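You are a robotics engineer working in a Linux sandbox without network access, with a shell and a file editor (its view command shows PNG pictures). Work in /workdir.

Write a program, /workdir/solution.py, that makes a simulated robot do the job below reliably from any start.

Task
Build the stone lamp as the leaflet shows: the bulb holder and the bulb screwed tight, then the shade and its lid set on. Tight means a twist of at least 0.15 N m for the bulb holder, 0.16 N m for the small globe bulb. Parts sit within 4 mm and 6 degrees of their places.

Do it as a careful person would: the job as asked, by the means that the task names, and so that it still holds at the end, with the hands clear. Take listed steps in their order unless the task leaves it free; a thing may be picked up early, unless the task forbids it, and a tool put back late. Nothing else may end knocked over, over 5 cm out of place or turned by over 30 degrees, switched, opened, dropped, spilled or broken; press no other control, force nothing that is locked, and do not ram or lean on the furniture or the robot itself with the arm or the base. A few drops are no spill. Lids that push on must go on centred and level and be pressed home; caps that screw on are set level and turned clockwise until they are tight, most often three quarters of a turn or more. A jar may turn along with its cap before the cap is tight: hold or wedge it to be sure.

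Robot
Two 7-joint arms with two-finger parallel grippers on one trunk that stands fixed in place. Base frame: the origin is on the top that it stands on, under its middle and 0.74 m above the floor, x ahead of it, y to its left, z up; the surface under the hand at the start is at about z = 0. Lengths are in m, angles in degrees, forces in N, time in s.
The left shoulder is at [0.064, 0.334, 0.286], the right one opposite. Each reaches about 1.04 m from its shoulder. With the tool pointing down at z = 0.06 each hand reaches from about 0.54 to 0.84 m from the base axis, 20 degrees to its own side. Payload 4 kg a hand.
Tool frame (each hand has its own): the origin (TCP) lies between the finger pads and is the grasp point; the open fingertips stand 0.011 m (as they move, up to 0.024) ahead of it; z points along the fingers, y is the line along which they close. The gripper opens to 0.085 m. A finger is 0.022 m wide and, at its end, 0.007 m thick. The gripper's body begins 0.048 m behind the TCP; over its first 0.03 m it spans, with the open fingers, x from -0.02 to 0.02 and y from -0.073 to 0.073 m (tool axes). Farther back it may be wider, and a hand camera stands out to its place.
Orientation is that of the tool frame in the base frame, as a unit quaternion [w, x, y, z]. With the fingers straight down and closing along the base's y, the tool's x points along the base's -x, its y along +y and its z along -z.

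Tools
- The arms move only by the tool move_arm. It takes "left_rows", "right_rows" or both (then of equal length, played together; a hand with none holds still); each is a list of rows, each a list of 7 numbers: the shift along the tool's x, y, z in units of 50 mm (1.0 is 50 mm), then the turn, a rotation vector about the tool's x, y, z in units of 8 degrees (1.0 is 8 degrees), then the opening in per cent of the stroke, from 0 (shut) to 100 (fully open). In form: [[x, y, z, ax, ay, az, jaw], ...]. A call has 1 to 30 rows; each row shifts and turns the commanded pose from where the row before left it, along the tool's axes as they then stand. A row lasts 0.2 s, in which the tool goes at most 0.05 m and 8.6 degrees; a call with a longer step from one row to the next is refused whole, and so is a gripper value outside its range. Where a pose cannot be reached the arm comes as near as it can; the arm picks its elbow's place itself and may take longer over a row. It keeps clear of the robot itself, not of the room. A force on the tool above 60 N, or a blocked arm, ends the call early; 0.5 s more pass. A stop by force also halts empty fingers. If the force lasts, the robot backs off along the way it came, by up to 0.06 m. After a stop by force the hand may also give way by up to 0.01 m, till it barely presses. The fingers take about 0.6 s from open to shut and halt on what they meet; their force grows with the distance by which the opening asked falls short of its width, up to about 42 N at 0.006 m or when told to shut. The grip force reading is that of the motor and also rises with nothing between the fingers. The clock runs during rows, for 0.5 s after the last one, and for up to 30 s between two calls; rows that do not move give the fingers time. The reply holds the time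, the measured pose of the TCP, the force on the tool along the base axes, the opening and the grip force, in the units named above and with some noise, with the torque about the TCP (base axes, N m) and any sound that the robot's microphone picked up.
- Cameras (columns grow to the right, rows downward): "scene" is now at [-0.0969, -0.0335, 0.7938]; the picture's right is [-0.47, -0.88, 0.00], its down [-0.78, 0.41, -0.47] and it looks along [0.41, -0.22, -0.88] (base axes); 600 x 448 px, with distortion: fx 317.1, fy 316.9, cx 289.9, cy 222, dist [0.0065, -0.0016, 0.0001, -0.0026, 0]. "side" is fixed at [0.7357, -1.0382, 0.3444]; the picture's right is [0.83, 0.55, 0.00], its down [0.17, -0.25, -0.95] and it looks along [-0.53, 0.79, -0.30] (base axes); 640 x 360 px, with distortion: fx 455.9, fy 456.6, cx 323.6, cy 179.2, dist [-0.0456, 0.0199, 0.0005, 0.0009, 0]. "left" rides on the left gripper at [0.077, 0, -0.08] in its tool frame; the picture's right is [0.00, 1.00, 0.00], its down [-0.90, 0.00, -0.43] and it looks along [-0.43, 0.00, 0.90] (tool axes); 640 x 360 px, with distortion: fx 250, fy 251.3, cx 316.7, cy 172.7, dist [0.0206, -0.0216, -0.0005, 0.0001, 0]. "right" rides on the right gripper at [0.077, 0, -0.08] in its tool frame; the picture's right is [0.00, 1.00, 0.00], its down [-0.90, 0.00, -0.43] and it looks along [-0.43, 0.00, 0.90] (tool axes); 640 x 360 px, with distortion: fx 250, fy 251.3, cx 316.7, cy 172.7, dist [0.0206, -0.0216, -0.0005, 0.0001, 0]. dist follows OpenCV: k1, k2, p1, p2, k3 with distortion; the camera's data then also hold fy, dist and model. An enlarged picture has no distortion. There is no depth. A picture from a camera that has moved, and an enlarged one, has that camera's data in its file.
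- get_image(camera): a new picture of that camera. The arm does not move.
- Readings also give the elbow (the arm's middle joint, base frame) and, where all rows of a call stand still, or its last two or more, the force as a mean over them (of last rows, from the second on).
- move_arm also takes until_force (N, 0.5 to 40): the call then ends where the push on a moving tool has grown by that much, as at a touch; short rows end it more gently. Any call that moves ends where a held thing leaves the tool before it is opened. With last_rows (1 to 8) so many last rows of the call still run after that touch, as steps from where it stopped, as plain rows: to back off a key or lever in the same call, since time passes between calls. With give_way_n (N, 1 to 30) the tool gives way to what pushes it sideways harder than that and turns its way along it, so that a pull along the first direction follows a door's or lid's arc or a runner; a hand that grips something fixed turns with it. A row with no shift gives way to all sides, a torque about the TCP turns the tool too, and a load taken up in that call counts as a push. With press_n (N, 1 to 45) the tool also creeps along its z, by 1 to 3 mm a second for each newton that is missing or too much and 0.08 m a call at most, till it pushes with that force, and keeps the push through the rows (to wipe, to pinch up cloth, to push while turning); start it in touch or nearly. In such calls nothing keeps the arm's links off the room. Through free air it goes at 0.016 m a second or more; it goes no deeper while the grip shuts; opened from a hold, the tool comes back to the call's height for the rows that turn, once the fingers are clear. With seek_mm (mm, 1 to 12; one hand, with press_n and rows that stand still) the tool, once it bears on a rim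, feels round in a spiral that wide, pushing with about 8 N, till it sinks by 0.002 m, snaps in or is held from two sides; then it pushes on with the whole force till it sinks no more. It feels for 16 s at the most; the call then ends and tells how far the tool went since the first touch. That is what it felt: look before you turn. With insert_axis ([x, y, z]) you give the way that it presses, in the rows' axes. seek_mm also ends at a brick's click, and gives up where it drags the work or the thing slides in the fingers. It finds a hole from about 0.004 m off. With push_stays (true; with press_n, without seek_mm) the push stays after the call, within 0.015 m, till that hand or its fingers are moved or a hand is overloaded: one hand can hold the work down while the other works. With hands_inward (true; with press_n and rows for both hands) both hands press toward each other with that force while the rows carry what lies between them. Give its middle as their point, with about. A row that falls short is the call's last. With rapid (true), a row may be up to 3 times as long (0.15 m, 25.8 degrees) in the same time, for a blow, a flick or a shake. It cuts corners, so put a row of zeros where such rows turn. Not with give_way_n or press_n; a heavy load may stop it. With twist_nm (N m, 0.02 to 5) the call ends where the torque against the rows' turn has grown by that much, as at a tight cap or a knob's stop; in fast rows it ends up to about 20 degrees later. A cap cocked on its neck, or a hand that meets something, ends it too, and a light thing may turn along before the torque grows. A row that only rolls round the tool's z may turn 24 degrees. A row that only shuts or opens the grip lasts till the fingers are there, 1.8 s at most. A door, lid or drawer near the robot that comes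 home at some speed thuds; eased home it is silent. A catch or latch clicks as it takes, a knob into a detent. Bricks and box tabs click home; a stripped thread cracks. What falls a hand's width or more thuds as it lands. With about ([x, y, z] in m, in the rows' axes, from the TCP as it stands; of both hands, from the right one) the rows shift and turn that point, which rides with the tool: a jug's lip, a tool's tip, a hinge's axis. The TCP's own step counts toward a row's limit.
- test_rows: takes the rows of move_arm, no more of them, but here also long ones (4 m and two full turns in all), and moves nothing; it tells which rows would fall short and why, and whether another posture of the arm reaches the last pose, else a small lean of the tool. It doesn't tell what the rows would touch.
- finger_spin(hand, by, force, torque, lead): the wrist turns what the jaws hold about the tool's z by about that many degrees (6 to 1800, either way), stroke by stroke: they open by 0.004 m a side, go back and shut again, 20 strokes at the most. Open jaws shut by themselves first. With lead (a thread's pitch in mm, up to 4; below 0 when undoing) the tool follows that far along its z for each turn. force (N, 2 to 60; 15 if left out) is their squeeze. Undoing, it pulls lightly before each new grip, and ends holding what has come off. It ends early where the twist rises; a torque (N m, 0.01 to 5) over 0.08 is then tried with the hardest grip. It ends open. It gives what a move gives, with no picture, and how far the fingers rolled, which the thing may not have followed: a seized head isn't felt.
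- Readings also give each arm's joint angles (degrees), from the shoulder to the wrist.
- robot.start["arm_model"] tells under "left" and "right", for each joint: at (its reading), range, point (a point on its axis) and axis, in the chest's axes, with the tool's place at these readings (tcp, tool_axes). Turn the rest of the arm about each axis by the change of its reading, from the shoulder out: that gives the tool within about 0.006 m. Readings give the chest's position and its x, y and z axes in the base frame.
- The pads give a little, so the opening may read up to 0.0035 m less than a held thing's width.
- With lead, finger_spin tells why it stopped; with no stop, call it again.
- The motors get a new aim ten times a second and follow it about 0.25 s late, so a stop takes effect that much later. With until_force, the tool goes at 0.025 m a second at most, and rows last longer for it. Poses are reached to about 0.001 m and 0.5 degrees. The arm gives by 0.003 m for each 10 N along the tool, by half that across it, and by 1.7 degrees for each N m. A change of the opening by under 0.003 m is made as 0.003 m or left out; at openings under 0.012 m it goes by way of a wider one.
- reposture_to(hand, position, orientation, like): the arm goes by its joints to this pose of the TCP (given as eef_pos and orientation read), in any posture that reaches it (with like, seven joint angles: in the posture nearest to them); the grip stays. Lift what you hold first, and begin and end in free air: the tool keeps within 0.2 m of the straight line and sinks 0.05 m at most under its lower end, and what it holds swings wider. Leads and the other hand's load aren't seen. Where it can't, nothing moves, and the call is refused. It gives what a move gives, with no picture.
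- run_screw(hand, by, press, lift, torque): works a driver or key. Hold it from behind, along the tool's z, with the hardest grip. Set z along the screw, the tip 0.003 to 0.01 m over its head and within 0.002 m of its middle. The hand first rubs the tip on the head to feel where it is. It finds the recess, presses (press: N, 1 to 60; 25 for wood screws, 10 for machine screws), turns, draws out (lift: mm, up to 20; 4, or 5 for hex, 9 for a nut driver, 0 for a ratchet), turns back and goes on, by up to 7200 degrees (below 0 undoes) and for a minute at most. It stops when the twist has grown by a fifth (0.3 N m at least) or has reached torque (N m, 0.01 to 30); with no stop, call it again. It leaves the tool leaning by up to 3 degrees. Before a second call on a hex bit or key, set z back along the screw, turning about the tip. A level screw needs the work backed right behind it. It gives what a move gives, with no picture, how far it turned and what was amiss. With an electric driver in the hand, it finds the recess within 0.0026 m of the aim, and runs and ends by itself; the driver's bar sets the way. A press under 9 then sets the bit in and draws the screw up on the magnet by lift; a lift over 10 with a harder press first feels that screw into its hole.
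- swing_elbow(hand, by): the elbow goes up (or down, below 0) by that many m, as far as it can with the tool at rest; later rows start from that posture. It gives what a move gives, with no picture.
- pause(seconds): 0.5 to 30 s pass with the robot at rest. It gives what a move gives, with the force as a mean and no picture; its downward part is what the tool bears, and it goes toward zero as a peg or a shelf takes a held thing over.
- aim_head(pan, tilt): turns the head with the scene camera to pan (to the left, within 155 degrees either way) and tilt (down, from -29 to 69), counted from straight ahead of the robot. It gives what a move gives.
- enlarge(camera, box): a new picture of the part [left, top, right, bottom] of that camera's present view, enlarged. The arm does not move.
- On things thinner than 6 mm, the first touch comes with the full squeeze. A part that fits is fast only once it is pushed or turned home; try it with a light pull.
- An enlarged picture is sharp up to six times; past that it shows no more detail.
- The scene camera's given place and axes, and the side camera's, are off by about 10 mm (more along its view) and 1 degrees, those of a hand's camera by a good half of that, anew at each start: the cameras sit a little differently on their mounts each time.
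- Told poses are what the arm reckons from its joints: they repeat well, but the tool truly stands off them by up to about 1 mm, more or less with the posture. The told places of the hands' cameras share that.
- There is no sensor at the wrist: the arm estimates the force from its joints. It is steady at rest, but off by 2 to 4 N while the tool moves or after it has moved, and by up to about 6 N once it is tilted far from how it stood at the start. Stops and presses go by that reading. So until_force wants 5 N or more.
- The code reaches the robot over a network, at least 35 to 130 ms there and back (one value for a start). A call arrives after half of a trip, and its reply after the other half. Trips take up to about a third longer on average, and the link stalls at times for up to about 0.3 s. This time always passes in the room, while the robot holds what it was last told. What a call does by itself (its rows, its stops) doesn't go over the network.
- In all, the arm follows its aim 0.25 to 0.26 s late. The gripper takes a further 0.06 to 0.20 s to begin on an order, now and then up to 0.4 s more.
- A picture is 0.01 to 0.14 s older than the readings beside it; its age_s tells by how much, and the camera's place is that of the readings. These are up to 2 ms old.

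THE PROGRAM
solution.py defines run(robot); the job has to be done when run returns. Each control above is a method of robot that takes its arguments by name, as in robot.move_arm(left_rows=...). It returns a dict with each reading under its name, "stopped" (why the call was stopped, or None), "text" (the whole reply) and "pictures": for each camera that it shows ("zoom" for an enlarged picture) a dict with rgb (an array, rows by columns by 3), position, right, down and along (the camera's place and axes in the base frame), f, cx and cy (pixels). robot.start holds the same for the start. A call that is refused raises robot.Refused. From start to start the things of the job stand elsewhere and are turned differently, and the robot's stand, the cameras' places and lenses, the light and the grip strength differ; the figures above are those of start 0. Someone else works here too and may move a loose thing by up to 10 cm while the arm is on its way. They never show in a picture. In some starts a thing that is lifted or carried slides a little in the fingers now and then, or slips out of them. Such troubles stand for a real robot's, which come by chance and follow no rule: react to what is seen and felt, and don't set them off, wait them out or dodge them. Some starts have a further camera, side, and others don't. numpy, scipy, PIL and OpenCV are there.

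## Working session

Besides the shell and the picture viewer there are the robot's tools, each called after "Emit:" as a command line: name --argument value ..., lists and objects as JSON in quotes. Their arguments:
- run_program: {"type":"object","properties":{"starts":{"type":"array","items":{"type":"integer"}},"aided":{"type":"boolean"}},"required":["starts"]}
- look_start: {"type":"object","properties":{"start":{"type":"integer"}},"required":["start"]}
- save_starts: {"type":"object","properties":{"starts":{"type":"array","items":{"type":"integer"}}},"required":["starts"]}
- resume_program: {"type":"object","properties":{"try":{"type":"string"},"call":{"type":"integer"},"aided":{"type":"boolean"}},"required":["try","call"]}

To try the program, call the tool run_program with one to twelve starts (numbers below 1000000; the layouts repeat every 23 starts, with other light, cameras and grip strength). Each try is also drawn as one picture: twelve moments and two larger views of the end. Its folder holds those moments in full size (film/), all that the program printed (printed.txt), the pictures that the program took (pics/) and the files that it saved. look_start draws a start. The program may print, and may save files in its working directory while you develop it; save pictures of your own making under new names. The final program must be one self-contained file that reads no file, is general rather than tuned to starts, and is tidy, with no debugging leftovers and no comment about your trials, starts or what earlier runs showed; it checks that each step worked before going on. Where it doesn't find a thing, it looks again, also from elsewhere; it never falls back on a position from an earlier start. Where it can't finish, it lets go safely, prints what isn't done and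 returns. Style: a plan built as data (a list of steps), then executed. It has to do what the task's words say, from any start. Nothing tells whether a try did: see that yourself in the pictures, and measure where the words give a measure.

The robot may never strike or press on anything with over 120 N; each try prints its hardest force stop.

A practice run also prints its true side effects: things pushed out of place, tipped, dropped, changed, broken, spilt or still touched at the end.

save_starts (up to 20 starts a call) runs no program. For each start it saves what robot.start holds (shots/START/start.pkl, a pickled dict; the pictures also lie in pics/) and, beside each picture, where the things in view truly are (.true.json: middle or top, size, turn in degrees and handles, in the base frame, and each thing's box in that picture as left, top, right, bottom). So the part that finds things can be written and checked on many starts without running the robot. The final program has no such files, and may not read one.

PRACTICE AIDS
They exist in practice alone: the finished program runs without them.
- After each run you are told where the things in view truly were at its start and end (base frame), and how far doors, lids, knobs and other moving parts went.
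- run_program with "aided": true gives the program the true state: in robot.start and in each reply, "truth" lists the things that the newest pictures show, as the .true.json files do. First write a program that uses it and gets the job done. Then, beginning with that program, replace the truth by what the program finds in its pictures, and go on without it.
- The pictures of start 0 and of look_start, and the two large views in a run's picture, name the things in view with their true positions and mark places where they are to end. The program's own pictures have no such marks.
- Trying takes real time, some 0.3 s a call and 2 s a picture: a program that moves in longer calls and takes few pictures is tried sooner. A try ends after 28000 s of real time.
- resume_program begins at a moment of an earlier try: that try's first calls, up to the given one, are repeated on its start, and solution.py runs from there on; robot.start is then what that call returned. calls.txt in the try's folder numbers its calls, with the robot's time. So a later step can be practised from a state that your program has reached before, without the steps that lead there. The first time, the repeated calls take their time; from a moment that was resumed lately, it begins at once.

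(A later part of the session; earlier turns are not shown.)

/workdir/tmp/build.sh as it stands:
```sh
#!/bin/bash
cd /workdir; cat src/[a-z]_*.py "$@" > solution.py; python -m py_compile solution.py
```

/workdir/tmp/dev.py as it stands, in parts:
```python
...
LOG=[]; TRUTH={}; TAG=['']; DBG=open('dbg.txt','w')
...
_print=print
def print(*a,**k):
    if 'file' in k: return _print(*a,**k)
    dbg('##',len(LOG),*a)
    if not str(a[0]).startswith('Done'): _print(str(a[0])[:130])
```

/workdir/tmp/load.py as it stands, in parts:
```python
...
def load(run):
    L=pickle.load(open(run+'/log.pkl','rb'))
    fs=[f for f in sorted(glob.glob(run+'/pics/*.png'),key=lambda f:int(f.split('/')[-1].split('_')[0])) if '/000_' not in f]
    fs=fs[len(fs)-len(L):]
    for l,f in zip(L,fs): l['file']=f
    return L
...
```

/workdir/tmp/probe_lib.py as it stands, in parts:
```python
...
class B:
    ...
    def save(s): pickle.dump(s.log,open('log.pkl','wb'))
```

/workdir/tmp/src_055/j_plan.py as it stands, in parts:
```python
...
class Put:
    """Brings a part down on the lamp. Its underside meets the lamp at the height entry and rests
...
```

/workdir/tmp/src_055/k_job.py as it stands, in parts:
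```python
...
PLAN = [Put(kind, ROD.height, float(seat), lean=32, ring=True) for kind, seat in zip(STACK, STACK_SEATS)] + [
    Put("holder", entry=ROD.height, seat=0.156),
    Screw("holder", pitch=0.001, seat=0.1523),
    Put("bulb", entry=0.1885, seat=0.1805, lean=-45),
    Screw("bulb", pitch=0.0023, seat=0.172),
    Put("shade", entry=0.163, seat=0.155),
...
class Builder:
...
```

Emit:
run_program --starts '[116,117,118,119,120,121,122,123,124,125,126,127]'

```text
start 116: the program ran to its end; ended at 1270 s after 679 calls; force stops 0; side effects: none; picture: runs/055_start116/film.png
truly, at the start (base frame, m): green stone disc middle [0.34, 0.485, 0.019], turned -90.0 degrees; brass spacer middle [0.354, 0.044, 0.017], turned 76.0 degrees; red stone disc middle [0.373, 0.605, 0.019], turned -52.0 degrees; brass spacer middle [0.31, 0.192, 0.017], turned 123.0 degrees; blue stone disc middle [0.164, 0.415, 0.019], turned -150.0 degrees; brass spacer middle [0.375, 0.19, 0.017], turned 139.0 degrees; yellow stone disc middle [0.164, 0.493, 0.019], turned -177.0 degrees; brass spacer middle [0.36, -0.168, 0.005], turned 47.0 degrees; purple stone disc middle [0.367, 0.397, 0.019], turned 100.0 degrees; brass spacer middle [0.257, 0.185, 0.017], turned 128.0 degrees; white stone disc middle [0.264, 0.478, 0.019], turned 119.0 degrees; amber lamp shade middle [0.39, 0.118, 0.051], turned -11.0 degrees; brass shade lid middle [0.426, -0.099, 0.021], turned -77.0 degrees; bulb holder middle [0.192, 0.005, 0.03], turned -45.0 degrees; small globe bulb middle [0.253, 0.098, 0.025], turned 36.0 degrees; lamp leaflet middle [0.532, 0.46, 0.133], turned -90.0 degrees
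truly, at the end (base frame, m): green stone disc middle [0.245, 0.286, 0.047], turned -76.0 degrees; brass spacer middle [0.245, 0.286, 0.08], turned 101.0 degrees; red stone disc middle [0.246, 0.286, 0.069], turned -145.0 degrees; brass spacer middle [0.245, 0.286, 0.102], turned 44.0 degrees; blue stone disc middle [0.246, 0.286, 0.091], turned 175.0 degrees; brass spacer middle [0.245, 0.286, 0.146], turned -73.0 degrees; yellow stone disc middle [0.245, 0.286, 0.113], turned -180.0 degrees; brass spacer middle [0.245, 0.286, 0.058], turned 63.0 degrees; purple stone disc middle [0.246, 0.286, 0.135], turned 109.0 degrees; brass spacer middle [0.245, 0.286, 0.124], turned -104.0 degrees; white stone disc middle [0.246, 0.286, 0.157], turned 142.0 degrees; amber lamp shade middle [0.245, 0.286, 0.205], turned 20.0 degrees; brass shade lid middle [0.245, 0.286, 0.256], turned -47.0 degrees; bulb holder middle [0.245, 0.286, 0.181], turned 89.0 degrees; small globe bulb middle [0.245, 0.286, 0.213], turned -23.0 degrees
truly, parts that move: iron heat dial turns from 0 (shut) to 270 (open) degrees: 0 at the start, 0 to 0 on the way, 0 at the end
Done: put the green stone on.
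Done: put the spacer on.
Done: put the red stone on.
Done: put the spacer on.
Done: put the blue stone on.
Done: put the spacer on.
Done: put the yellow stone on.
Done: put the spacer on.
Done: put the purple stone on.
Done: put the spacer on.
Done: put the white stone on.
Done: put the holder on.
Done: screw the holder tight.
Done: put the bulb on.
Done: screw the bulb tight.
Done: put the shade on.
Done: put the lid on.

start 117: the program ran to its end; ended at 1257 s after 687 calls; force stops 0; side effects: none; picture: runs/055_start117/film.png
truly, at the start (base frame, m): green stone disc middle [0.38, 0.431, 0.019], turned -167.0 degrees; brass spacer middle [0.357, 0.072, 0.017], turned -112.0 degrees; red stone disc middle [0.227, 0.635, 0.013], turned 173.0 degrees; brass spacer middle [0.275, 0.163, 0.017], turned -165.0 degrees; blue stone disc middle [0.16, 0.456, 0.019], turned -177.0 degrees; brass spacer middle [0.357, 0.009, 0.017], turned 91.0 degrees; yellow stone disc middle [0.361, 0.584, 0.019], turned -95.0 degrees; brass spacer middle [0.392, 0.177, 0.017], turned -49.0 degrees; purple stone disc middle [0.386, 0.293, 0.019], turned -9.0 degrees; brass spacer middle [0.352, 0.233, 0.017], turned 122.0 degrees; white stone disc middle [0.141, 0.566, 0.015], turned -153.0 degrees; amber lamp shade middle [0.286, -0.152, 0.039], turned -168.0 degrees; brass shade lid middle [0.287, 0.064, 0.026], turned 89.0 degrees; bulb holder middle [0.2, 0.074, 0.03], turned 105.0 degrees; small globe bulb middle [0.226, -0.029, 0.031], turned 48.0 degrees; lamp leaflet middle [0.527, 0.47, 0.133], turned -90.0 degrees
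truly, at the end (base frame, m): green stone disc middle [0.246, 0.286, 0.047], turned -125.0 degrees; brass spacer middle [0.246, 0.287, 0.146], turned 147.0 degrees; red stone disc middle [0.246, 0.287, 0.069], turned -177.0 degrees; brass spacer middle [0.245, 0.287, 0.058], turned -159.0 degrees; blue stone disc middle [0.246, 0.286, 0.091], turned 161.0 degrees; brass spacer middle [0.246, 0.287, 0.102], turned -126.0 degrees; yellow stone disc middle [0.246, 0.287, 0.113], turned -136.0 degrees; brass spacer middle [0.246, 0.287, 0.08], turned -26.0 degrees; purple stone disc middle [0.246, 0.287, 0.135], turned 56.0 degrees; brass spacer middle [0.246, 0.287, 0.124], turned -172.0 degrees; white stone disc middle [0.246, 0.287, 0.157], turned 72.0 degrees; amber lamp shade middle [0.247, 0.286, 0.205], turned -108.0 degrees; brass shade lid middle [0.246, 0.286, 0.256], turned 135.0 degrees; bulb holder middle [0.246, 0.287, 0.181], turned 40.0 degrees; small globe bulb middle [0.246, 0.287, 0.213], turned 62.0 degrees
truly, parts that move: iron heat dial turns from 0 (shut) to 270 (open) degrees: 0 at the start, 0 to 0 on the way, 0 at the end
Done: put the green stone on.
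Done: put the spacer on.
Done: put the red stone on.
Done: put the spacer on.
Done: put the blue stone on.
Done: put the spacer on.
Done: put the yellow stone on.
Done: put the spacer on.
Done: put the purple stone on.
Done: put the spacer on.
Done: put the white stone on.
Done: put the holder on.
Done: screw the holder tight.
Done: put the bulb on.
Done: screw the bulb tight.
Done: put the shade on.
Done: put the lid on.

start 118: the program ran to its end; ended at 1379 s after 818 calls; force stops 0; side effects: none; picture: runs/055_start118/film.png
truly, at the start (base frame, m): green stone disc middle [0.325, 0.291, 0.019], turned -180.0 degrees; brass spacer middle [0.396, -0.234, 0.017], turned -140.0 degrees; red stone disc middle [0.167, 0.424, 0.014], turned -164.0 degrees; brass spacer middle [0.379, -0.338, 0.005], turned -26.0 degrees; blue stone disc middle [0.263, 0.391, 0.019], turned 131.0 degrees; brass spacer middle [0.226, -0.197, 0.017], turned -67.0 degrees; yellow stone disc middle [0.359, 0.362, 0.019], turned -90.0 degrees; brass spacer middle [0.418, 0.02, 0.011], turned -35.0 degrees; purple stone disc middle [0.392, 0.243, 0.019], turned -100.0 degrees; brass spacer middle [0.251, -0.017, 0.017], turned 34.0 degrees; white stone disc middle [0.202, 0.322, 0.019], turned -82.0 degrees; amber lamp shade middle [0.317, -0.261, 0.051], turned -142.0 degrees; brass shade lid middle [0.219, -0.332, 0.02], turned 84.0 degrees; bulb holder middle [0.371, 0.122, 0.03], turned 103.0 degrees; small globe bulb middle [0.229, -0.061, 0.025], turned 132.0 degrees; lamp leaflet middle [0.527, 0.27, 0.133], turned -90.0 degrees
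truly, at the end (base frame, m): green stone disc middle [0.246, 0.085, 0.047], turned 178.0 degrees; brass spacer middle [0.246, 0.085, 0.124], turned -150.0 degrees; red stone disc middle [0.245, 0.085, 0.069], turned -150.0 degrees; brass spacer middle [0.246, 0.085, 0.102], turned 55.0 degrees; blue stone disc middle [0.246, 0.085, 0.091], turned 107.0 degrees; brass spacer middle [0.246, 0.086, 0.08], turned -103.0 degrees; yellow stone disc middle [0.246, 0.085, 0.113], turned -100.0 degrees; brass spacer middle [0.245, 0.085, 0.058], turned 107.0 degrees; purple stone disc middle [0.246, 0.085, 0.135], turned -19.0 degrees; brass spacer middle [0.246, 0.085, 0.146], turned 39.0 degrees; white stone disc middle [0.246, 0.085, 0.157], turned -125.0 degrees; amber lamp shade middle [0.246, 0.086, 0.205], turned -127.0 degrees; brass shade lid middle [0.246, 0.085, 0.256], turned 117.0 degrees; bulb holder middle [0.246, 0.085, 0.181], turned -54.0 degrees; small globe bulb middle [0.246, 0.085, 0.213], turned -34.0 degrees; lamp leaflet middle [0.527, 0.27, 0.133], turned -90.0 degrees
truly, parts that move: iron heat dial turns from 0 (shut) to 270 (open) degrees: 0 at the start, 0 to 0 on the way, 0 at the end
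Trying again to put the green stone on: the green stone slipped out of the right hand.
Trying again to put the green stone on: the jaws closed to 0 mm, which is not the green stone's width.
Done: put the green stone on.
Done: put the spacer on.
Done: put the red stone on.
Done: put the spacer on.
Done: put the blue stone on.
Done: put the spacer on.
Done: put the yellow stone on.
Done: put the spacer on.
Done: put the purple stone on.
Done: put the spacer on.
Trying again to put the white stone on: the white stone slipped out of the right hand.
Done: put the white stone on.
Trying again to put the holder on: the holder slipped out of the left hand.
Done: put the holder on.
Done: screw the holder tight.
Done: put the bulb on.
Done: screw the bulb tight.
Done: put the shade on.
Done: put the lid on.

start 119: the program ran to its end; ended at 1424 s after 797 calls; force stops 0; side effects: none; picture: runs/055_start119/film.png
truly, at the start (base frame, m): green stone disc middle [0.34, 0.485, 0.019], turned -90.0 degrees; brass spacer middle [0.383, 0.149, 0.017], turned 126.0 degrees; red stone disc middle [0.372, 0.316, 0.019], turned -22.0 degrees; brass spacer middle [0.239, 0.19, 0.017], turned -103.0 degrees; blue stone disc middle [0.152, 0.463, 0.019], turned 34.0 degrees; brass spacer middle [0.338, 0.126, 0.017], turned 95.0 degrees; yellow stone disc middle [0.37, 0.637, 0.007], turned -138.0 degrees; brass spacer middle [0.409, 0.22, 0.017], turned 58.0 degrees; purple stone disc middle [0.386, 0.395, 0.019], turned -87.0 degrees; brass spacer middle [0.274, -0.117, 0.011], turned 146.0 degrees; white stone disc middle [0.26, 0.448, 0.019], turned -95.0 degrees; amber lamp shade middle [0.432, 0.037, 0.046], turned 63.0 degrees; brass shade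 lid middle [0.423, -0.094, 0.022], turned 21.0 degrees; bulb holder middle [0.211, 0.089, 0.03], turned -79.0 degrees; small globe bulb middle [0.22, -0.065, 0.044], turned -90.0 degrees; lamp leaflet middle [0.527, 0.47, 0.133], turned -90.0 degrees
truly, at the end (base frame, m): green stone disc middle [0.246, 0.289, 0.047], turned -51.0 degrees; brass spacer middle [0.246, 0.29, 0.124], turned -172.0 degrees; red stone disc middle [0.245, 0.29, 0.069], turned -1.0 degrees; brass spacer middle [0.245, 0.29, 0.146], turned 17.0 degrees; blue stone disc middle [0.245, 0.289, 0.091], turned 8.0 degrees; brass spacer middle [0.245, 0.289, 0.102], turned -8.0 degrees; yellow stone disc middle [0.245, 0.289, 0.113], turned 178.0 degrees; brass spacer middle [0.245, 0.289, 0.08], turned 82.0 degrees; purple stone disc middle [0.245, 0.29, 0.135], turned -41.0 degrees; brass spacer middle [0.246, 0.29, 0.058], turned 66.0 degrees; white stone disc middle [0.245, 0.29, 0.157], turned -111.0 degrees; amber lamp shade middle [0.246, 0.289, 0.205], turned 92.0 degrees; brass shade lid middle [0.246, 0.289, 0.256], turned 48.0 degrees; bulb holder middle [0.245, 0.29, 0.181], turned 52.0 degrees; small globe bulb middle [0.245, 0.29, 0.213], turned -75.0 degrees
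truly, parts that move: iron heat dial turns from 0 (shut) to 270 (open) degrees: 0 at the start, 0 to 0 on the way, 0 at the end
Done: put the green stone on.
Trying again to put the spacer on: the spacer was hemmed in and had to be slid out first.
Done: put the spacer on.
Done: put the red stone on.
Done: put the spacer on.
Done: put the blue stone on.
Done: put the spacer on.
Done: put the yellow stone on.
Done: put the spacer on.
Done: put the purple stone on.
Done: put the spacer on.
Done: put the white stone on.
Done: put the holder on.
Done: screw the holder tight.
Done: put the bulb on.
Done: screw the bulb tight.
Done: put the shade on.
Done: put the lid on.

start 120: the program ran to its end; ended at 1254 s after 715 calls; force stops 0; side effects: none; picture: runs/055_start120/film.png
truly, at the start (base frame, m): green stone disc middle [0.473, 0.005, 0.019], turned -62.0 degrees; brass spacer middle [0.523, -0.297, 0.005], turned -18.0 degrees; red stone disc middle [0.383, 0.119, 0.016], turned 149.0 degrees; brass spacer middle [0.408, -0.409, 0.017], turned 167.0 degrees; blue stone disc middle [0.451, -0.135, 0.019], turned 177.0 degrees; brass spacer middle [0.341, -0.405, 0.017], turned -176.0 degrees; yellow stone disc middle [0.483, 0.138, 0.007], turned 85.0 degrees; brass spacer middle [0.469, -0.284, 0.017], turned 173.0 degrees; purple stone disc middle [0.245, 0.053, 0.017], turned 140.0 degrees; brass spacer middle [0.419, -0.633, 0.005], turned 64.0 degrees; white stone disc middle [0.238, -0.108, 0.014], turned -95.0 degrees; amber lamp shade middle [0.338, -0.333, 0.051], turned 76.0 degrees; brass shade lid middle [0.392, -0.478, 0.026], turned -90.0 degrees; bulb holder middle [0.302, -0.47, 0.03], turned -90.0 degrees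; small globe bulb middle [0.555, -0.518, 0.014], turned -100.0 degrees; lamp leaflet middle [0.627, -0.03, 0.133], turned -90.0 degrees
truly, at the end (base frame, m): green stone disc middle [0.345, -0.214, 0.047], turned -79.0 degrees; brass spacer middle [0.346, -0.213, 0.102], turned -64.0 degrees; red stone disc middle [0.346, -0.214, 0.069], turned 64.0 degrees; brass spacer middle [0.345, -0.214, 0.146], turned -176.0 degrees; blue stone disc middle [0.346, -0.214, 0.091], turned 179.0 degrees; brass spacer middle [0.346, -0.214, 0.124], turned -143.0 degrees; yellow stone disc middle [0.345, -0.214, 0.113], turned 12.0 degrees; brass spacer middle [0.346, -0.214, 0.08], turned 163.0 degrees; purple stone disc middle [0.346, -0.213, 0.135], turned 27.0 degrees; brass spacer middle [0.346, -0.214, 0.058], turned 90.0 degrees; white stone disc middle [0.345, -0.214, 0.157], turned -171.0 degrees; amber lamp shade middle [0.346, -0.214, 0.205], turned 106.0 degrees; brass shade lid middle [0.347, -0.214, 0.256], turned -30.0 degrees; bulb holder middle [0.346, -0.214, 0.181], turned -153.0 degrees; small globe bulb middle [0.346, -0.214, 0.213], turned 15.0 degrees
Done: put the green stone on.
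Done: put the spacer on.
Done: put the red stone on.
Done: put the spacer on.
Done: put the blue stone on.
Done: put the spacer on.
Done: put the yellow stone on.
Done: put the spacer on.
Done: put the purple stone on.
Done: put the spacer on.
Done: put the white stone on.
Done: put the holder on.
Done: screw the holder tight.
Done: put the bulb on.
Done: screw the bulb tight.
Done: put the shade on.
Done: put the lid on.

start 121: the program ran to its end; ended at 1224 s after 674 calls; force stops 0; side effects: none; picture: runs/055_start121/film.png
truly, at the start (base frame, m): green stone disc middle [0.336, 0.351, 0.019], turned -173.0 degrees; brass spacer middle [0.267, -0.22, 0.017], turned 154.0 degrees; red stone disc middle [0.219, 0.266, 0.019], turned -48.0 degrees; brass spacer middle [0.407, -0.059, 0.017], turned 109.0 degrees; blue stone disc middle [0.178, 0.163, 0.019], turned 34.0 degrees; brass spacer middle [0.388, -0.294, 0.017], turned -114.0 degrees; yellow stone disc middle [0.241, 0.37, 0.015], turned 25.0 degrees; brass spacer middle [0.238, -0.06, 0.017], turned 69.0 degrees; purple stone disc middle [0.386, 0.048, 0.019], turned -78.0 degrees; brass spacer middle [0.42, -0.101, 0.011], turned 90.0 degrees; white stone disc middle [0.152, 0.364, 0.016], turned -25.0 degrees; amber lamp shade middle [0.376, -0.389, 0.045], turned -80.0 degrees; brass shade lid middle [0.396, -0.196, 0.026], turned -57.0 degrees; bulb holder middle [0.186, -0.15, 0.03], turned 151.0 degrees; small globe bulb middle [0.285, -0.351, 0.025], turned -114.0 degrees; lamp leaflet middle [0.524, 0.205, 0.133], turned -90.0 degrees
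truly, at the end (base frame, m): green stone disc middle [0.246, 0.035, 0.047], turned -161.0 degrees; brass spacer middle [0.246, 0.035, 0.058], turned 139.0 degrees; red stone disc middle [0.246, 0.034, 0.069], turned -56.0 degrees; brass spacer middle [0.246, 0.035, 0.08], turned 70.0 degrees; blue stone disc middle [0.246, 0.034, 0.091], turned 10.0 degrees; brass spacer middle [0.246, 0.034, 0.146], turned -94.0 degrees; yellow stone disc middle [0.246, 0.035, 0.113], turned -44.0 degrees; brass spacer middle [0.246, 0.034, 0.124], turned 74.0 degrees; purple stone disc middle [0.246, 0.034, 0.135], turned -73.0 degrees; brass spacer middle [0.246, 0.035, 0.102], turned -153.0 degrees; white stone disc middle [0.246, 0.034, 0.157], turned 9.0 degrees; amber lamp shade middle [0.245, 0.035, 0.205], turned 24.0 degrees; brass shade lid middle [0.246, 0.034, 0.256], turned -73.0 degrees; bulb holder middle [0.246, 0.034, 0.181], turned 57.0 degrees; small globe bulb middle [0.246, 0.034, 0.213], turned -15.0 degrees; lamp leaflet middle [0.524, 0.205, 0.133], turned -90.0 degrees
truly, parts that move: iron heat dial turns from 0 (shut) to 270 (open) degrees: 0 at the start, 0 to 0 on the way, 0 at the end
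Done: put the green stone on.
Done: put the spacer on.
Done: put the red stone on.
Done: put the spacer on.
Done: put the blue stone on.
Done: put the spacer on.
Done: put the yellow stone on.
Done: put the spacer on.
Done: put the purple stone on.
Done: put the spacer on.
Done: put the white stone on.
Done: put the holder on.
Done: screw the holder tight.
Done: put the bulb on.
Done: screw the bulb tight.
Done: put the shade on.
Done: put the lid on.

start 122: the program ran to its end; ended at 1323 s after 741 calls; force stops 0; side effects: none; picture: runs/055_start122/film.png
truly, at the start (base frame, m): green stone disc middle [0.145, 0.079, 0.017], turned -8.0 degrees; brass spacer middle [0.281, -0.407, 0.017], turned -17.0 degrees; red stone disc middle [0.369, 0.092, 0.019], turned -100.0 degrees; brass spacer middle [0.313, -0.367, 0.017], turned 106.0 degrees; blue stone disc middle [0.285, 0.13, 0.013], turned -36.0 degrees; brass spacer middle [0.386, -0.494, 0.017], turned -56.0 degrees; yellow stone disc middle [0.371, -0.176, 0.019], turned 169.0 degrees; brass spacer middle [0.294, -0.328, 0.017], turned 179.0 degrees; purple stone disc middle [0.176, -0.329, 0.019], turned -77.0 degrees; brass spacer middle [0.228, -0.376, 0.017], turned 108.0 degrees; white stone disc middle [0.198, -0.077, 0.019], turned -155.0 degrees; amber lamp shade middle [0.378, -0.64, 0.039], turned -153.0 degrees; brass shade lid middle [0.292, -0.478, 0.026], turned -90.0 degrees; bulb holder middle [0.205, -0.451, 0.03], turned 22.0 degrees; small globe bulb middle [0.375, -0.37, 0.025], turned -103.0 degrees; lamp leaflet middle [0.527, -0.03, 0.133], turned -90.0 degrees
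truly, at the end (base frame, m): green stone disc middle [0.246, -0.214, 0.047], turned 49.0 degrees; brass spacer middle [0.246, -0.214, 0.08], turned -28.0 degrees; red stone disc middle [0.246, -0.214, 0.069], turned 73.0 degrees; brass spacer middle [0.246, -0.215, 0.102], turned 36.0 degrees; blue stone disc middle [0.247, -0.214, 0.091], turned 101.0 degrees; brass spacer middle [0.247, -0.214, 0.146], turned 123.0 degrees; yellow stone disc middle [0.247, -0.214, 0.113], turned 172.0 degrees; brass spacer middle [0.246, -0.214, 0.124], turned 163.0 degrees; purple stone disc middle [0.247, -0.214, 0.135], turned -92.0 degrees; brass spacer middle [0.246, -0.214, 0.058], turned 126.0 degrees; amber lamp shade middle [0.247, -0.215, 0.205], turned -63.0 degrees; brass shade lid middle [0.247, -0.215, 0.256], turned -15.0 degrees; bulb holder middle [0.247, -0.214, 0.181], turned -22.0 degrees; small globe bulb middle [0.247, -0.214, 0.213], turned -94.0 degrees
Done: put the green stone on.
Trying again to put the spacer on: the spacer slipped out of the right hand.
Trying again to put the spacer on: it is not on the lamp.
Done: put the spacer on.
Done: put the red stone on.
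Done: put the spacer on.
Done: put the blue stone on.
Done: put the spacer on.
Done: put the yellow stone on.
Done: put the spacer on.
Trying again to put the purple stone on: the purple stone was hemmed in and had to be slid out first.
Done: put the purple stone on.
Done: put the spacer on.
Done: put the white stone on.
Done: put the holder on.
Done: screw the holder tight.
Done: put the bulb on.
Done: screw the bulb tight.
Done: put the shade on.
Done: put the lid on.

start 123: the program ran to its end; ended at 1453 s after 924 calls; force stops 0; side effects: none; picture: runs/055_start123/film.png
truly, at the start (base frame, m): green stone disc middle [0.364, -0.192, 0.019], turned 59.0 degrees; brass spacer middle [0.329, -0.545, 0.017], turned 26.0 degrees; red stone disc middle [0.28, 0.133, 0.013], turned -123.0 degrees; brass spacer middle [0.287, -0.545, 0.017], turned -151.0 degrees; blue stone disc middle [0.183, -0.008, 0.019], turned 105.0 degrees; brass spacer middle [0.22, -0.36, 0.017], turned -100.0 degrees; yellow stone disc middle [0.358, 0.129, 0.013], turned 175.0 degrees; brass spacer middle [0.249, -0.638, 0.005], turned 134.0 degrees; purple stone disc middle [0.229, -0.106, 0.019], turned -73.0 degrees; brass spacer middle [0.325, -0.373, 0.017], turned -128.0 degrees; white stone disc middle [0.085, -0.014, 0.007], turned 40.0 degrees; amber lamp shade middle [0.394, -0.652, 0.039], turned 84.0 degrees; brass shade lid middle [0.337, -0.478, 0.026], turned 179.0 degrees; bulb holder middle [0.199, -0.48, 0.03], turned -173.0 degrees; small globe bulb middle [0.398, -0.415, 0.026], turned -56.0 degrees; lamp leaflet middle [0.529, -0.03, 0.133], turned -90.0 degrees
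truly, at the end (base frame, m): green stone disc middle [0.246, -0.215, 0.047], turned 21.0 degrees; brass spacer middle [0.247, -0.214, 0.124], turned 128.0 degrees; red stone disc middle [0.246, -0.214, 0.069], turned -46.0 degrees; brass spacer middle [0.246, -0.215, 0.146], turned -111.0 degrees; blue stone disc middle [0.246, -0.215, 0.091], turned 104.0 degrees; brass spacer middle [0.246, -0.214, 0.08], turned -94.0 degrees; yellow stone disc middle [0.247, -0.215, 0.113], turned -180.0 degrees; brass spacer middle [0.246, -0.215, 0.058], turned -141.0 degrees; purple stone disc middle [0.247, -0.215, 0.135], turned -122.0 degrees; brass spacer middle [0.246, -0.215, 0.102], turned -143.0 degrees; white stone disc middle [0.246, -0.215, 0.157], turned 63.0 degrees; amber lamp shade middle [0.247, -0.214, 0.205], turned 157.0 degrees; brass shade lid middle [0.247, -0.214, 0.256], turned -106.0 degrees; bulb holder middle [0.246, -0.215, 0.181], turned 150.0 degrees; small globe bulb middle [0.246, -0.215, 0.213], turned 38.0 degrees
Done: put the green stone on.
Done: put the spacer on.
Done: put the red stone on.
Done: put the spacer on.
Done: put the blue stone on.
Done: put the spacer on.
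Trying again to put the yellow stone on: the yellow stone slipped out of the left hand.
Done: put the yellow stone on.
Done: put the spacer on.
Done: put the purple stone on.
Done: put the spacer on.
Done: put the white stone on.
Done: put the holder on.
Done: screw the holder tight.
Done: put the bulb on.
Done: screw the bulb tight.
Done: put the shade on.
Done: put the lid on.

start 124: the program ran to its end; ended at 1404 s after 823 calls; force stops 0; side effects: none; picture: runs/055_start124/film.png
truly, at the start (base frame, m): green stone disc middle [0.3, 0.445, 0.019], turned 167.0 degrees; brass spacer middle [0.365, 0.172, 0.017], turned -64.0 degrees; red stone disc middle [0.281, 0.638, 0.007], turned -69.0 degrees; brass spacer middle [0.24, 0.193, 0.017], turned 94.0 degrees; blue stone disc middle [0.188, 0.395, 0.019], turned 14.0 degrees; brass spacer middle [0.319, 0.154, 0.017], turned -154.0 degrees; yellow stone disc middle [0.213, 0.542, 0.019], turned -93.0 degrees; brass spacer middle [0.367, 0.259, 0.017], turned 161.0 degrees; purple stone disc middle [0.388, 0.367, 0.019], turned -111.0 degrees; brass spacer middle [0.381, -0.14, 0.005], turned -68.0 degrees; white stone disc middle [0.371, 0.449, 0.019], turned -13.0 degrees; amber lamp shade middle [0.219, -0.143, 0.039], turned -169.0 degrees; brass shade lid middle [0.229, 0.121, 0.026], turned -80.0 degrees; bulb holder middle [0.187, 0.02, 0.03], turned -164.0 degrees; small globe bulb middle [0.316, 0.036, 0.025], turned -57.0 degrees; lamp leaflet middle [0.527, 0.47, 0.133], turned -90.0 degrees
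truly, at the end (base frame, m): green stone disc middle [0.247, 0.284, 0.047], turned -138.0 degrees; brass spacer middle [0.246, 0.284, 0.124], turned -5.0 degrees; red stone disc middle [0.247, 0.284, 0.069], turned -138.0 degrees; brass spacer middle [0.247, 0.284, 0.146], turned -146.0 degrees; blue stone disc middle [0.246, 0.284, 0.091], turned 0.0 degrees; brass spacer middle [0.247, 0.284, 0.102], turned -110.0 degrees; yellow stone disc middle [0.247, 0.284, 0.113], turned -166.0 degrees; brass spacer middle [0.247, 0.284, 0.08], turned 163.0 degrees; purple stone disc middle [0.247, 0.284, 0.135], turned -68.0 degrees; brass spacer middle [0.247, 0.283, 0.058], turned 103.0 degrees; white stone disc middle [0.247, 0.284, 0.157], turned 0.0 degrees; amber lamp shade middle [0.248, 0.284, 0.205], turned -110.0 degrees; brass shade lid middle [0.248, 0.284, 0.256], turned -36.0 degrees; bulb holder middle [0.247, 0.284, 0.181], turned -41.0 degrees; small globe bulb middle [0.247, 0.284, 0.213], turned -87.0 degrees
truly, parts that move: iron heat dial turns from 0 (shut) to 270 (open) degrees: 0 at the start, 0 to 0 on the way, 0 at the end
Trying again to put the green stone on: the right hand does not get where it should.
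Done: put the green stone on.
Done: put the spacer on.
Done: put the red stone on.
Done: put the spacer on.
Done: put the blue stone on.
Done: put the spacer on.
Done: put the yellow stone on.
Done: put the spacer on.
Done: put the purple stone on.
Done: put the spacer on.
Done: put the white stone on.
Done: put the holder on.
Done: screw the holder tight.
Done: put the bulb on.
Done: screw the bulb tight.
Done: put the shade on.
Done: put the lid on.

start 125: the program ran to its end; ended at 1414 s after 866 calls; force stops 0; side effects: none; picture: runs/055_start125/film.png
truly, at the start (base frame, m): green stone disc middle [0.236, 0.056, 0.015], turned 100.0 degrees; brass spacer middle [0.338, -0.403, 0.017], turned 105.0 degrees; red stone disc middle [0.444, -0.056, 0.019], turned 133.0 degrees; brass spacer middle [0.451, -0.335, 0.017], turned -33.0 degrees; blue stone disc middle [0.481, 0.046, 0.019], turned 94.0 degrees; brass spacer middle [0.508, -0.552, 0.017], turned 120.0 degrees; yellow stone disc middle [0.414, 0.14, 0.007], turned -161.0 degrees; brass spacer middle [0.414, -0.632, 0.005], turned -122.0 degrees; purple stone disc middle [0.465, -0.147, 0.019], turned -123.0 degrees; brass spacer middle [0.337, -0.656, 0.005], turned -130.0 degrees; white stone disc middle [0.242, -0.191, 0.015], turned 7.0 degrees; amber lamp shade middle [0.445, -0.568, 0.051], turned -90.0 degrees; brass shade lid middle [0.392, -0.478, 0.026], turned -90.0 degrees; bulb holder middle [0.294, -0.481, 0.03], turned 47.0 degrees; small globe bulb middle [0.386, -0.404, 0.026], turned 174.0 degrees; lamp leaflet middle [0.625, -0.058, 0.133], turned -89.0 degrees
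truly, at the end (base frame, m): green stone disc middle [0.347, -0.213, 0.047], turned 167.0 degrees; brass spacer middle [0.347, -0.213, 0.08], turned 127.0 degrees; red stone disc middle [0.347, -0.213, 0.069], turned 125.0 degrees; brass spacer middle [0.347, -0.213, 0.124], turned -14.0 degrees; blue stone disc middle [0.347, -0.213, 0.091], turned 39.0 degrees; brass spacer middle [0.347, -0.213, 0.058], turned -174.0 degrees; yellow stone disc middle [0.347, -0.213, 0.113], turned 83.0 degrees; brass spacer middle [0.347, -0.213, 0.146], turned -73.0 degrees; purple stone disc middle [0.347, -0.213, 0.135], turned -135.0 degrees; brass spacer middle [0.347, -0.213, 0.102], turned -65.0 degrees; white stone disc middle [0.347, -0.213, 0.157], turned 68.0 degrees; amber lamp shade middle [0.347, -0.212, 0.205], turned -55.0 degrees; brass shade lid middle [0.347, -0.212, 0.256], turned -44.0 degrees; bulb holder middle [0.347, -0.213, 0.181], turned -9.0 degrees; small globe bulb middle [0.347, -0.213, 0.213], turned 122.0 degrees
Done: put the green stone on.
Done: put the spacer on.
Done: put the red stone on.
Done: put the spacer on.
Done: put the blue stone on.
Done: put the spacer on.
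Done: put the yellow stone on.
Done: put the spacer on.
Done: put the purple stone on.
Done: put the spacer on.
Done: put the white stone on.
Done: put the holder on.
Done: screw the holder tight.
Done: put the bulb on.
Done: screw the bulb tight.
Done: put the shade on.
Done: put the lid on.

start 126: the program ran to its end; ended at 1304 s after 770 calls; force stops 0; side effects: none; picture: runs/055_start126/film.png
truly, at the start (base frame, m): green stone disc middle [0.162, 0.101, 0.019], turned 85.0 degrees; brass spacer middle [0.255, -0.361, 0.017], turned -166.0 degrees; red stone disc middle [0.288, 0.137, 0.007], turned 79.0 degrees; brass spacer middle [0.424, -0.577, 0.005], turned -22.0 degrees; blue stone disc middle [0.177, -0.097, 0.019], turned 109.0 degrees; brass spacer middle [0.297, -0.382, 0.017], turned -135.0 degrees; yellow stone disc middle [0.382, 0.071, 0.019], turned 95.0 degrees; brass spacer middle [0.225, -0.526, 0.017], turned -57.0 degrees; purple stone disc middle [0.391, -0.155, 0.019], turned 88.0 degrees; brass spacer middle [0.377, -0.542, 0.017], turned 6.0 degrees; white stone disc middle [0.203, 0.004, 0.019], turned -105.0 degrees; amber lamp shade middle [0.389, -0.34, 0.051], turned -47.0 degrees; brass shade lid middle [0.31, -0.559, 0.026], turned 160.0 degrees; bulb holder middle [0.182, -0.39, 0.03], turned -114.0 degrees; small globe bulb middle [0.271, -0.681, 0.013], turned 145.0 degrees; lamp leaflet middle [0.527, -0.03, 0.133], turned -90.0 degrees
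truly, at the end (base frame, m): green stone disc middle [0.246, -0.216, 0.047], turned 79.0 degrees; brass spacer middle [0.246, -0.216, 0.124], turned -173.0 degrees; red stone disc middle [0.247, -0.215, 0.069], turned -118.0 degrees; brass spacer middle [0.247, -0.215, 0.08], turned 107.0 degrees; blue stone disc middle [0.246, -0.215, 0.091], turned 90.0 degrees; brass spacer middle [0.247, -0.215, 0.146], turned 160.0 degrees; yellow stone disc middle [0.247, -0.215, 0.113], turned -74.0 degrees; brass spacer middle [0.246, -0.215, 0.058], turned 30.0 degrees; purple stone disc middle [0.247, -0.215, 0.135], turned -10.0 degrees; brass spacer middle [0.247, -0.215, 0.102], turned 32.0 degrees; white stone disc middle [0.246, -0.215, 0.157], turned -80.0 degrees; amber lamp shade middle [0.247, -0.216, 0.205], turned -2.0 degrees; brass shade lid middle [0.247, -0.215, 0.256], turned -110.0 degrees; bulb holder middle [0.246, -0.215, 0.181], turned 140.0 degrees; small globe bulb middle [0.246, -0.215, 0.213], turned -177.0 degrees
Done: put the green stone on.
Trying again to put the spacer on: the left hand does not reach a pose it needs.
Done: put the spacer on.
Done: put the red stone on.
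Done: put the spacer on.
Done: put the blue stone on.
Done: put the spacer on.
Done: put the yellow stone on.
Done: put the spacer on.
Done: put the purple stone on.
Done: put the spacer on.
Done: put the white stone on.
Done: put the holder on.
Done: screw the holder tight.
Done: put the bulb on.
Done: screw the bulb tight.
Done: put the shade on.
Done: put the lid on.

start 127: the program ran to its end; ended at 1379 s after 811 calls; force stops 0; side effects: none; picture: runs/055_start127/film.png
truly, at the start (base frame, m): green stone disc middle [0.415, 0.392, 0.019], turned -79.0 degrees; brass spacer middle [0.387, 0.059, 0.017], turned 56.0 degrees; red stone disc middle [0.243, 0.511, 0.016], turned 71.0 degrees; brass spacer middle [0.354, -0.152, 0.017], turned 89.0 degrees; blue stone disc middle [0.373, 0.305, 0.019], turned -2.0 degrees; brass spacer middle [0.479, -0.109, 0.017], turned -79.0 degrees; yellow stone disc middle [0.46, 0.49, 0.019], turned 29.0 degrees; brass spacer middle [0.537, 0.132, 0.005], turned 147.0 degrees; purple stone disc middle [0.465, 0.274, 0.019], turned 5.0 degrees; brass spacer middle [0.41, -0.164, 0.017], turned -76.0 degrees; white stone disc middle [0.244, 0.376, 0.016], turned 117.0 degrees; amber lamp shade middle [0.51, -0.207, 0.046], turned -78.0 degrees; brass shade lid middle [0.427, -0.034, 0.026], turned 155.0 degrees; bulb holder middle [0.299, 0.067, 0.03], turned -84.0 degrees; small globe bulb middle [0.437, -0.255, 0.013], turned -39.0 degrees; lamp leaflet middle [0.627, 0.37, 0.133], turned -90.0 degrees
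truly, at the end (base frame, m): green stone disc middle [0.345, 0.187, 0.047], turned -55.0 degrees; brass spacer middle [0.345, 0.186, 0.102], turned 64.0 degrees; red stone disc middle [0.345, 0.187, 0.069], turned -67.0 degrees; brass spacer middle [0.345, 0.186, 0.146], turned 113.0 degrees; blue stone disc middle [0.345, 0.187, 0.091], turned -23.0 degrees; brass spacer middle [0.345, 0.187, 0.08], turned -71.0 degrees; yellow stone disc middle [0.344, 0.186, 0.113], turned 6.0 degrees; brass spacer middle [0.345, 0.187, 0.058], turned 158.0 degrees; purple stone disc middle [0.345, 0.186, 0.135], turned 16.0 degrees; brass spacer middle [0.345, 0.187, 0.124], turned -41.0 degrees; white stone disc middle [0.345, 0.187, 0.157], turned 69.0 degrees; amber lamp shade middle [0.345, 0.187, 0.205], turned -5.0 degrees; brass shade lid middle [0.345, 0.187, 0.256], turned 171.0 degrees; bulb holder middle [0.345, 0.187, 0.181], turned 140.0 degrees; small globe bulb middle [0.345, 0.187, 0.213], turned 95.0 degrees
Done: put the green stone on.
Trying again to put the spacer on: the spacer was hemmed in and had to be slid out first.
Done: put the spacer on.
Done: put the red stone on.
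Done: put the spacer on.
Done: put the blue stone on.
Done: put the spacer on.
Done: put the yellow stone on.
Done: put the spacer on.
Done: put the purple stone on.
Done: put the spacer on.
Done: put the white stone on.
Done: put the holder on.
Done: screw the holder tight.
Done: put the bulb on.
Done: screw the bulb tight.
Done: put the shade on.
Done: put the lid on.
```

View /workdir/runs/055_start122/film.png

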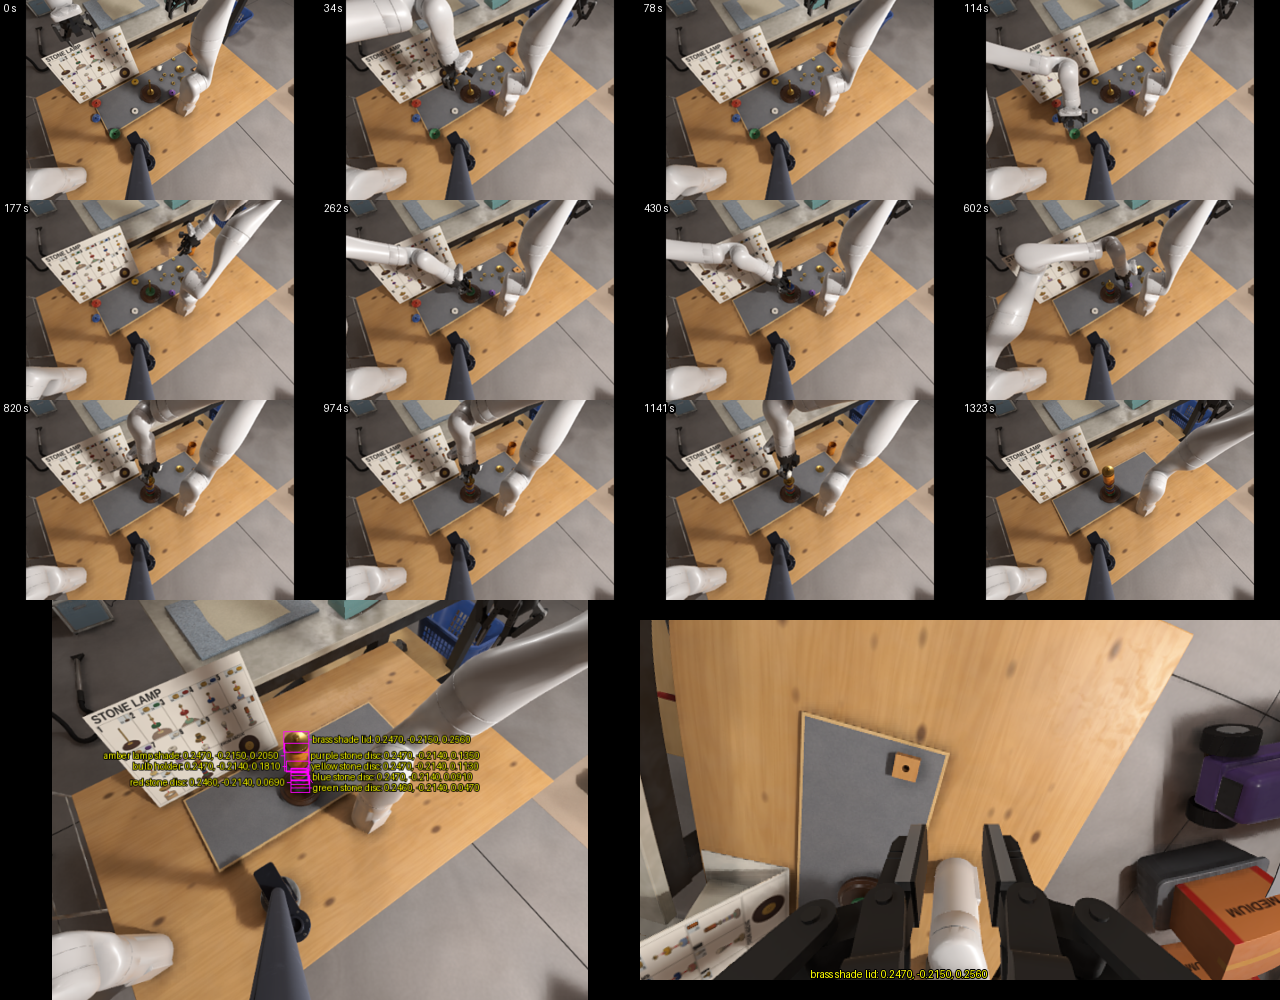

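```bash
cd /workdir; ls runs/055_start122 runs/055_start122/film; ls runs/055_start122/pics | tail -12; for s in $(seq 116 127); do echo $s $(grep -ci "thud\|crack" runs/055_start$s/calls.txt); done; tail -5 runs/055_start122/calls.txt | cut -c1-200
```

```text
runs/055_start122:
calls.txt
film
film.png
pics
printed.txt
solution.py

runs/055_start122/film:
00_0s.png
01_34s.png
02_78s.png
03_114s.png
04_177s.png
05_262s.png
06_430s.png
07_602s.png
08_820s.png
09_974s.png
10_1141s.png
11_1323s.png
776_zoom.json
776_zoom.png
778_zoom.json
778_zoom.png
779_zoom.json
779_zoom.png
786_zoom.json
786_zoom.png
787_zoom.json
787_zoom.png
797_zoom.json
797_zoom.png
116 0
117 0
118 0
119 0
120 0
121 0
122 0
123 0
124 0
125 0
126 0
127 0
737 1314.0 s move_arm
738 1315.2 s move_arm
739 1319.4 s move_arm
740 1319.5 s enlarge
741 1322.6 s move_arm
```

```bash
cd /workdir && python - <<'E'
from PIL import Image
import glob
fs=sorted(glob.glob('runs/055_start122/pics/*_zoom.png'))
print(len(fs))
sel=fs[-32:]
W=Image.new('RGB',(8*190,4*190))
for i,f in enumerate(sel):
    im=Image.open(f).convert('RGB'); im.thumbnail((190,190)); W.paste(im,((i%8)*190,(i//8)*190))
W.save('tmp/a.png')
E
```

```text
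161
```

View /workdir/tmp/a.png

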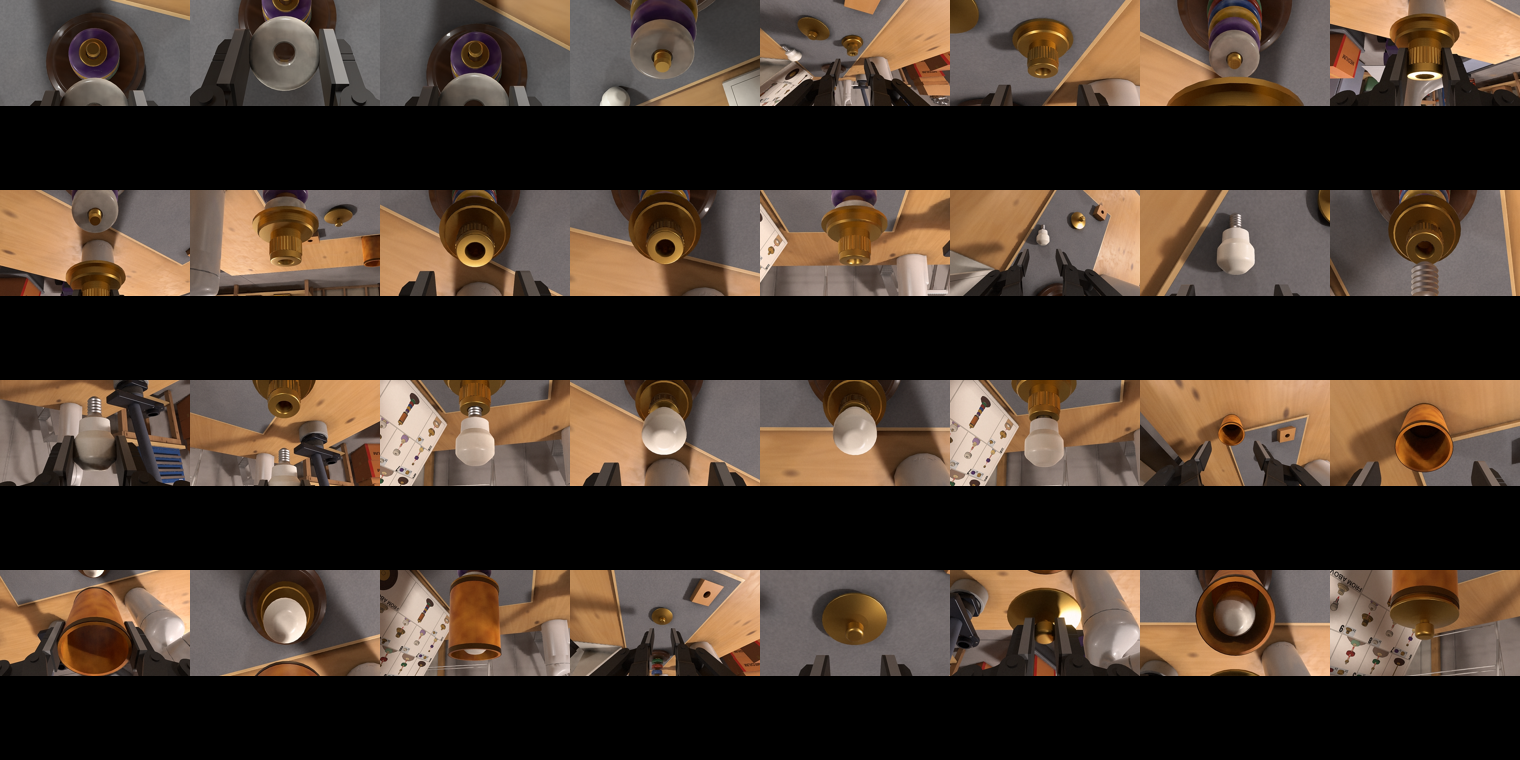

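View /workdir/start0/pics/000_scene.png

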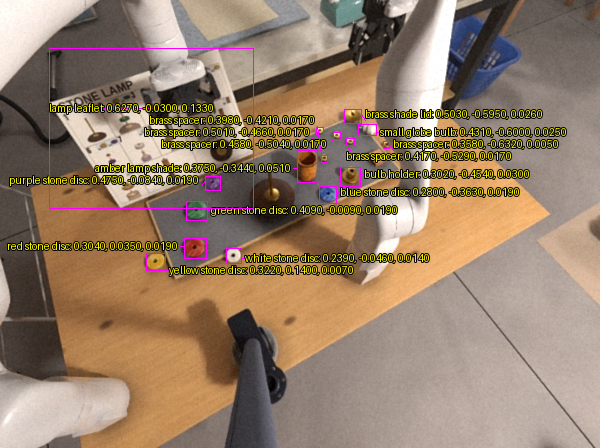

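```bash
cd /workdir && ls start0/pics shots | head -40; python - <<'E'
import json,glob
f=sorted(glob.glob('shots/*/pics/*scene*.true.json'))[:1] or sorted(glob.glob('shots/*/*scene*.true.json'))[:1]
print(f)
d=json.load(open(f[0]))
T=d['things'] if isinstance(d,dict) else d
if isinstance(d,dict): print([k for k in d])
for x in T:
    if any(k in x['name'] for k in('lid','shade','bulb','base')): print(x)
E
```

```text
shots:
0
1
10
11
12
13
14
15
16
17
18
19
2
20
21
22
23
24
25
26
27
3
4
5
6
7
8
9

start0/pics:
000_left.json
000_left.png
000_right.json
000_right.png
000_scene.json
000_scene.png
000_side.json
000_side.png
['shots/0/pics/000_scene.true.json']
['time_s', 'things']
{'name': 'amber lamp shade', 'centre': [0.375, -0.344, 0.051], 'size': [0.058, 0.058, 0.078], 'yaw': 177.0, 'tilt': 0, 'foot_top_z': [0.012, 0.09], 'box': [297, 150, 317, 182]}
{'name': 'brass shade lid', 'centre': [0.503, -0.595, 0.026], 'size': [0.058, 0.058, 0.028], 'yaw': -30.0, 'tilt': 0, 'foot_top_z': [0.012, 0.04], 'box': [344, 109, 361, 123]}
{'name': 'bulb holder', 'centre': [0.302, -0.454, 0.03], 'size': [0.059, 0.059, 0.036], 'yaw': 170.0, 'tilt': 0, 'foot_top_z': [0.012, 0.048], 'box': [340, 167, 360, 186]}
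{'name': 'small globe bulb', 'centre': [0.431, -0.6, 0.025], 'size': [0.033, 0.033, 0.058], 'yaw': -3.0, 'tilt': 75, 'foot_top_z': [-0.001, 0.051], 'box': [358, 124, 376, 135]}
```

```bash
cd /workdir && cat > tmp/x_nobulb.py <<'E'
PLAN[:] = [s for s in PLAN if s.kind not in ('bulb','lid')] + [Put("lid", entry=0.2333, seat=0.2263)]
_w0=Builder.withdraw
def _w1(self):
    T=LOG[-1]['truth']; T=T['things'] if isinstance(T,dict) else T
    for x in T:
        if any(k in x['name'] for k in ('lid','shade','holder')): _print(x)
    _w0(self)
Builder.withdraw=_w1
E
tmp/build.sh tmp/dev.py tmp/x_nobulb.py && grep -h -A4 "^14 lid" runs/054_start1*/dbg.txt | grep release
```

```text
   release z 230.1 F [-0.2  0.2  1. ]
   release z 230.2 F [ 0.   2.  -0.3]
   release z 230.1 F [1.5 0.4 0.2]
   release z 231.3 F [-1.1  0.   1. ]
   release z 230.6 F [ 0.9 -0.1 -1.5]
   release z 230.5 F [0.5 0.5 0.2]
   release z 230.3 F [-2.   1.  -1.1]
   release z 229.9 F [ 1.5 -1.1 -0.4]
   release z 229.2 F [-0.7  3.8  2.5]
   release z 229.5 F [-0.4  2.7  1.6]
   release z 229.5 F [-1.2 -1.4  0.1]
```

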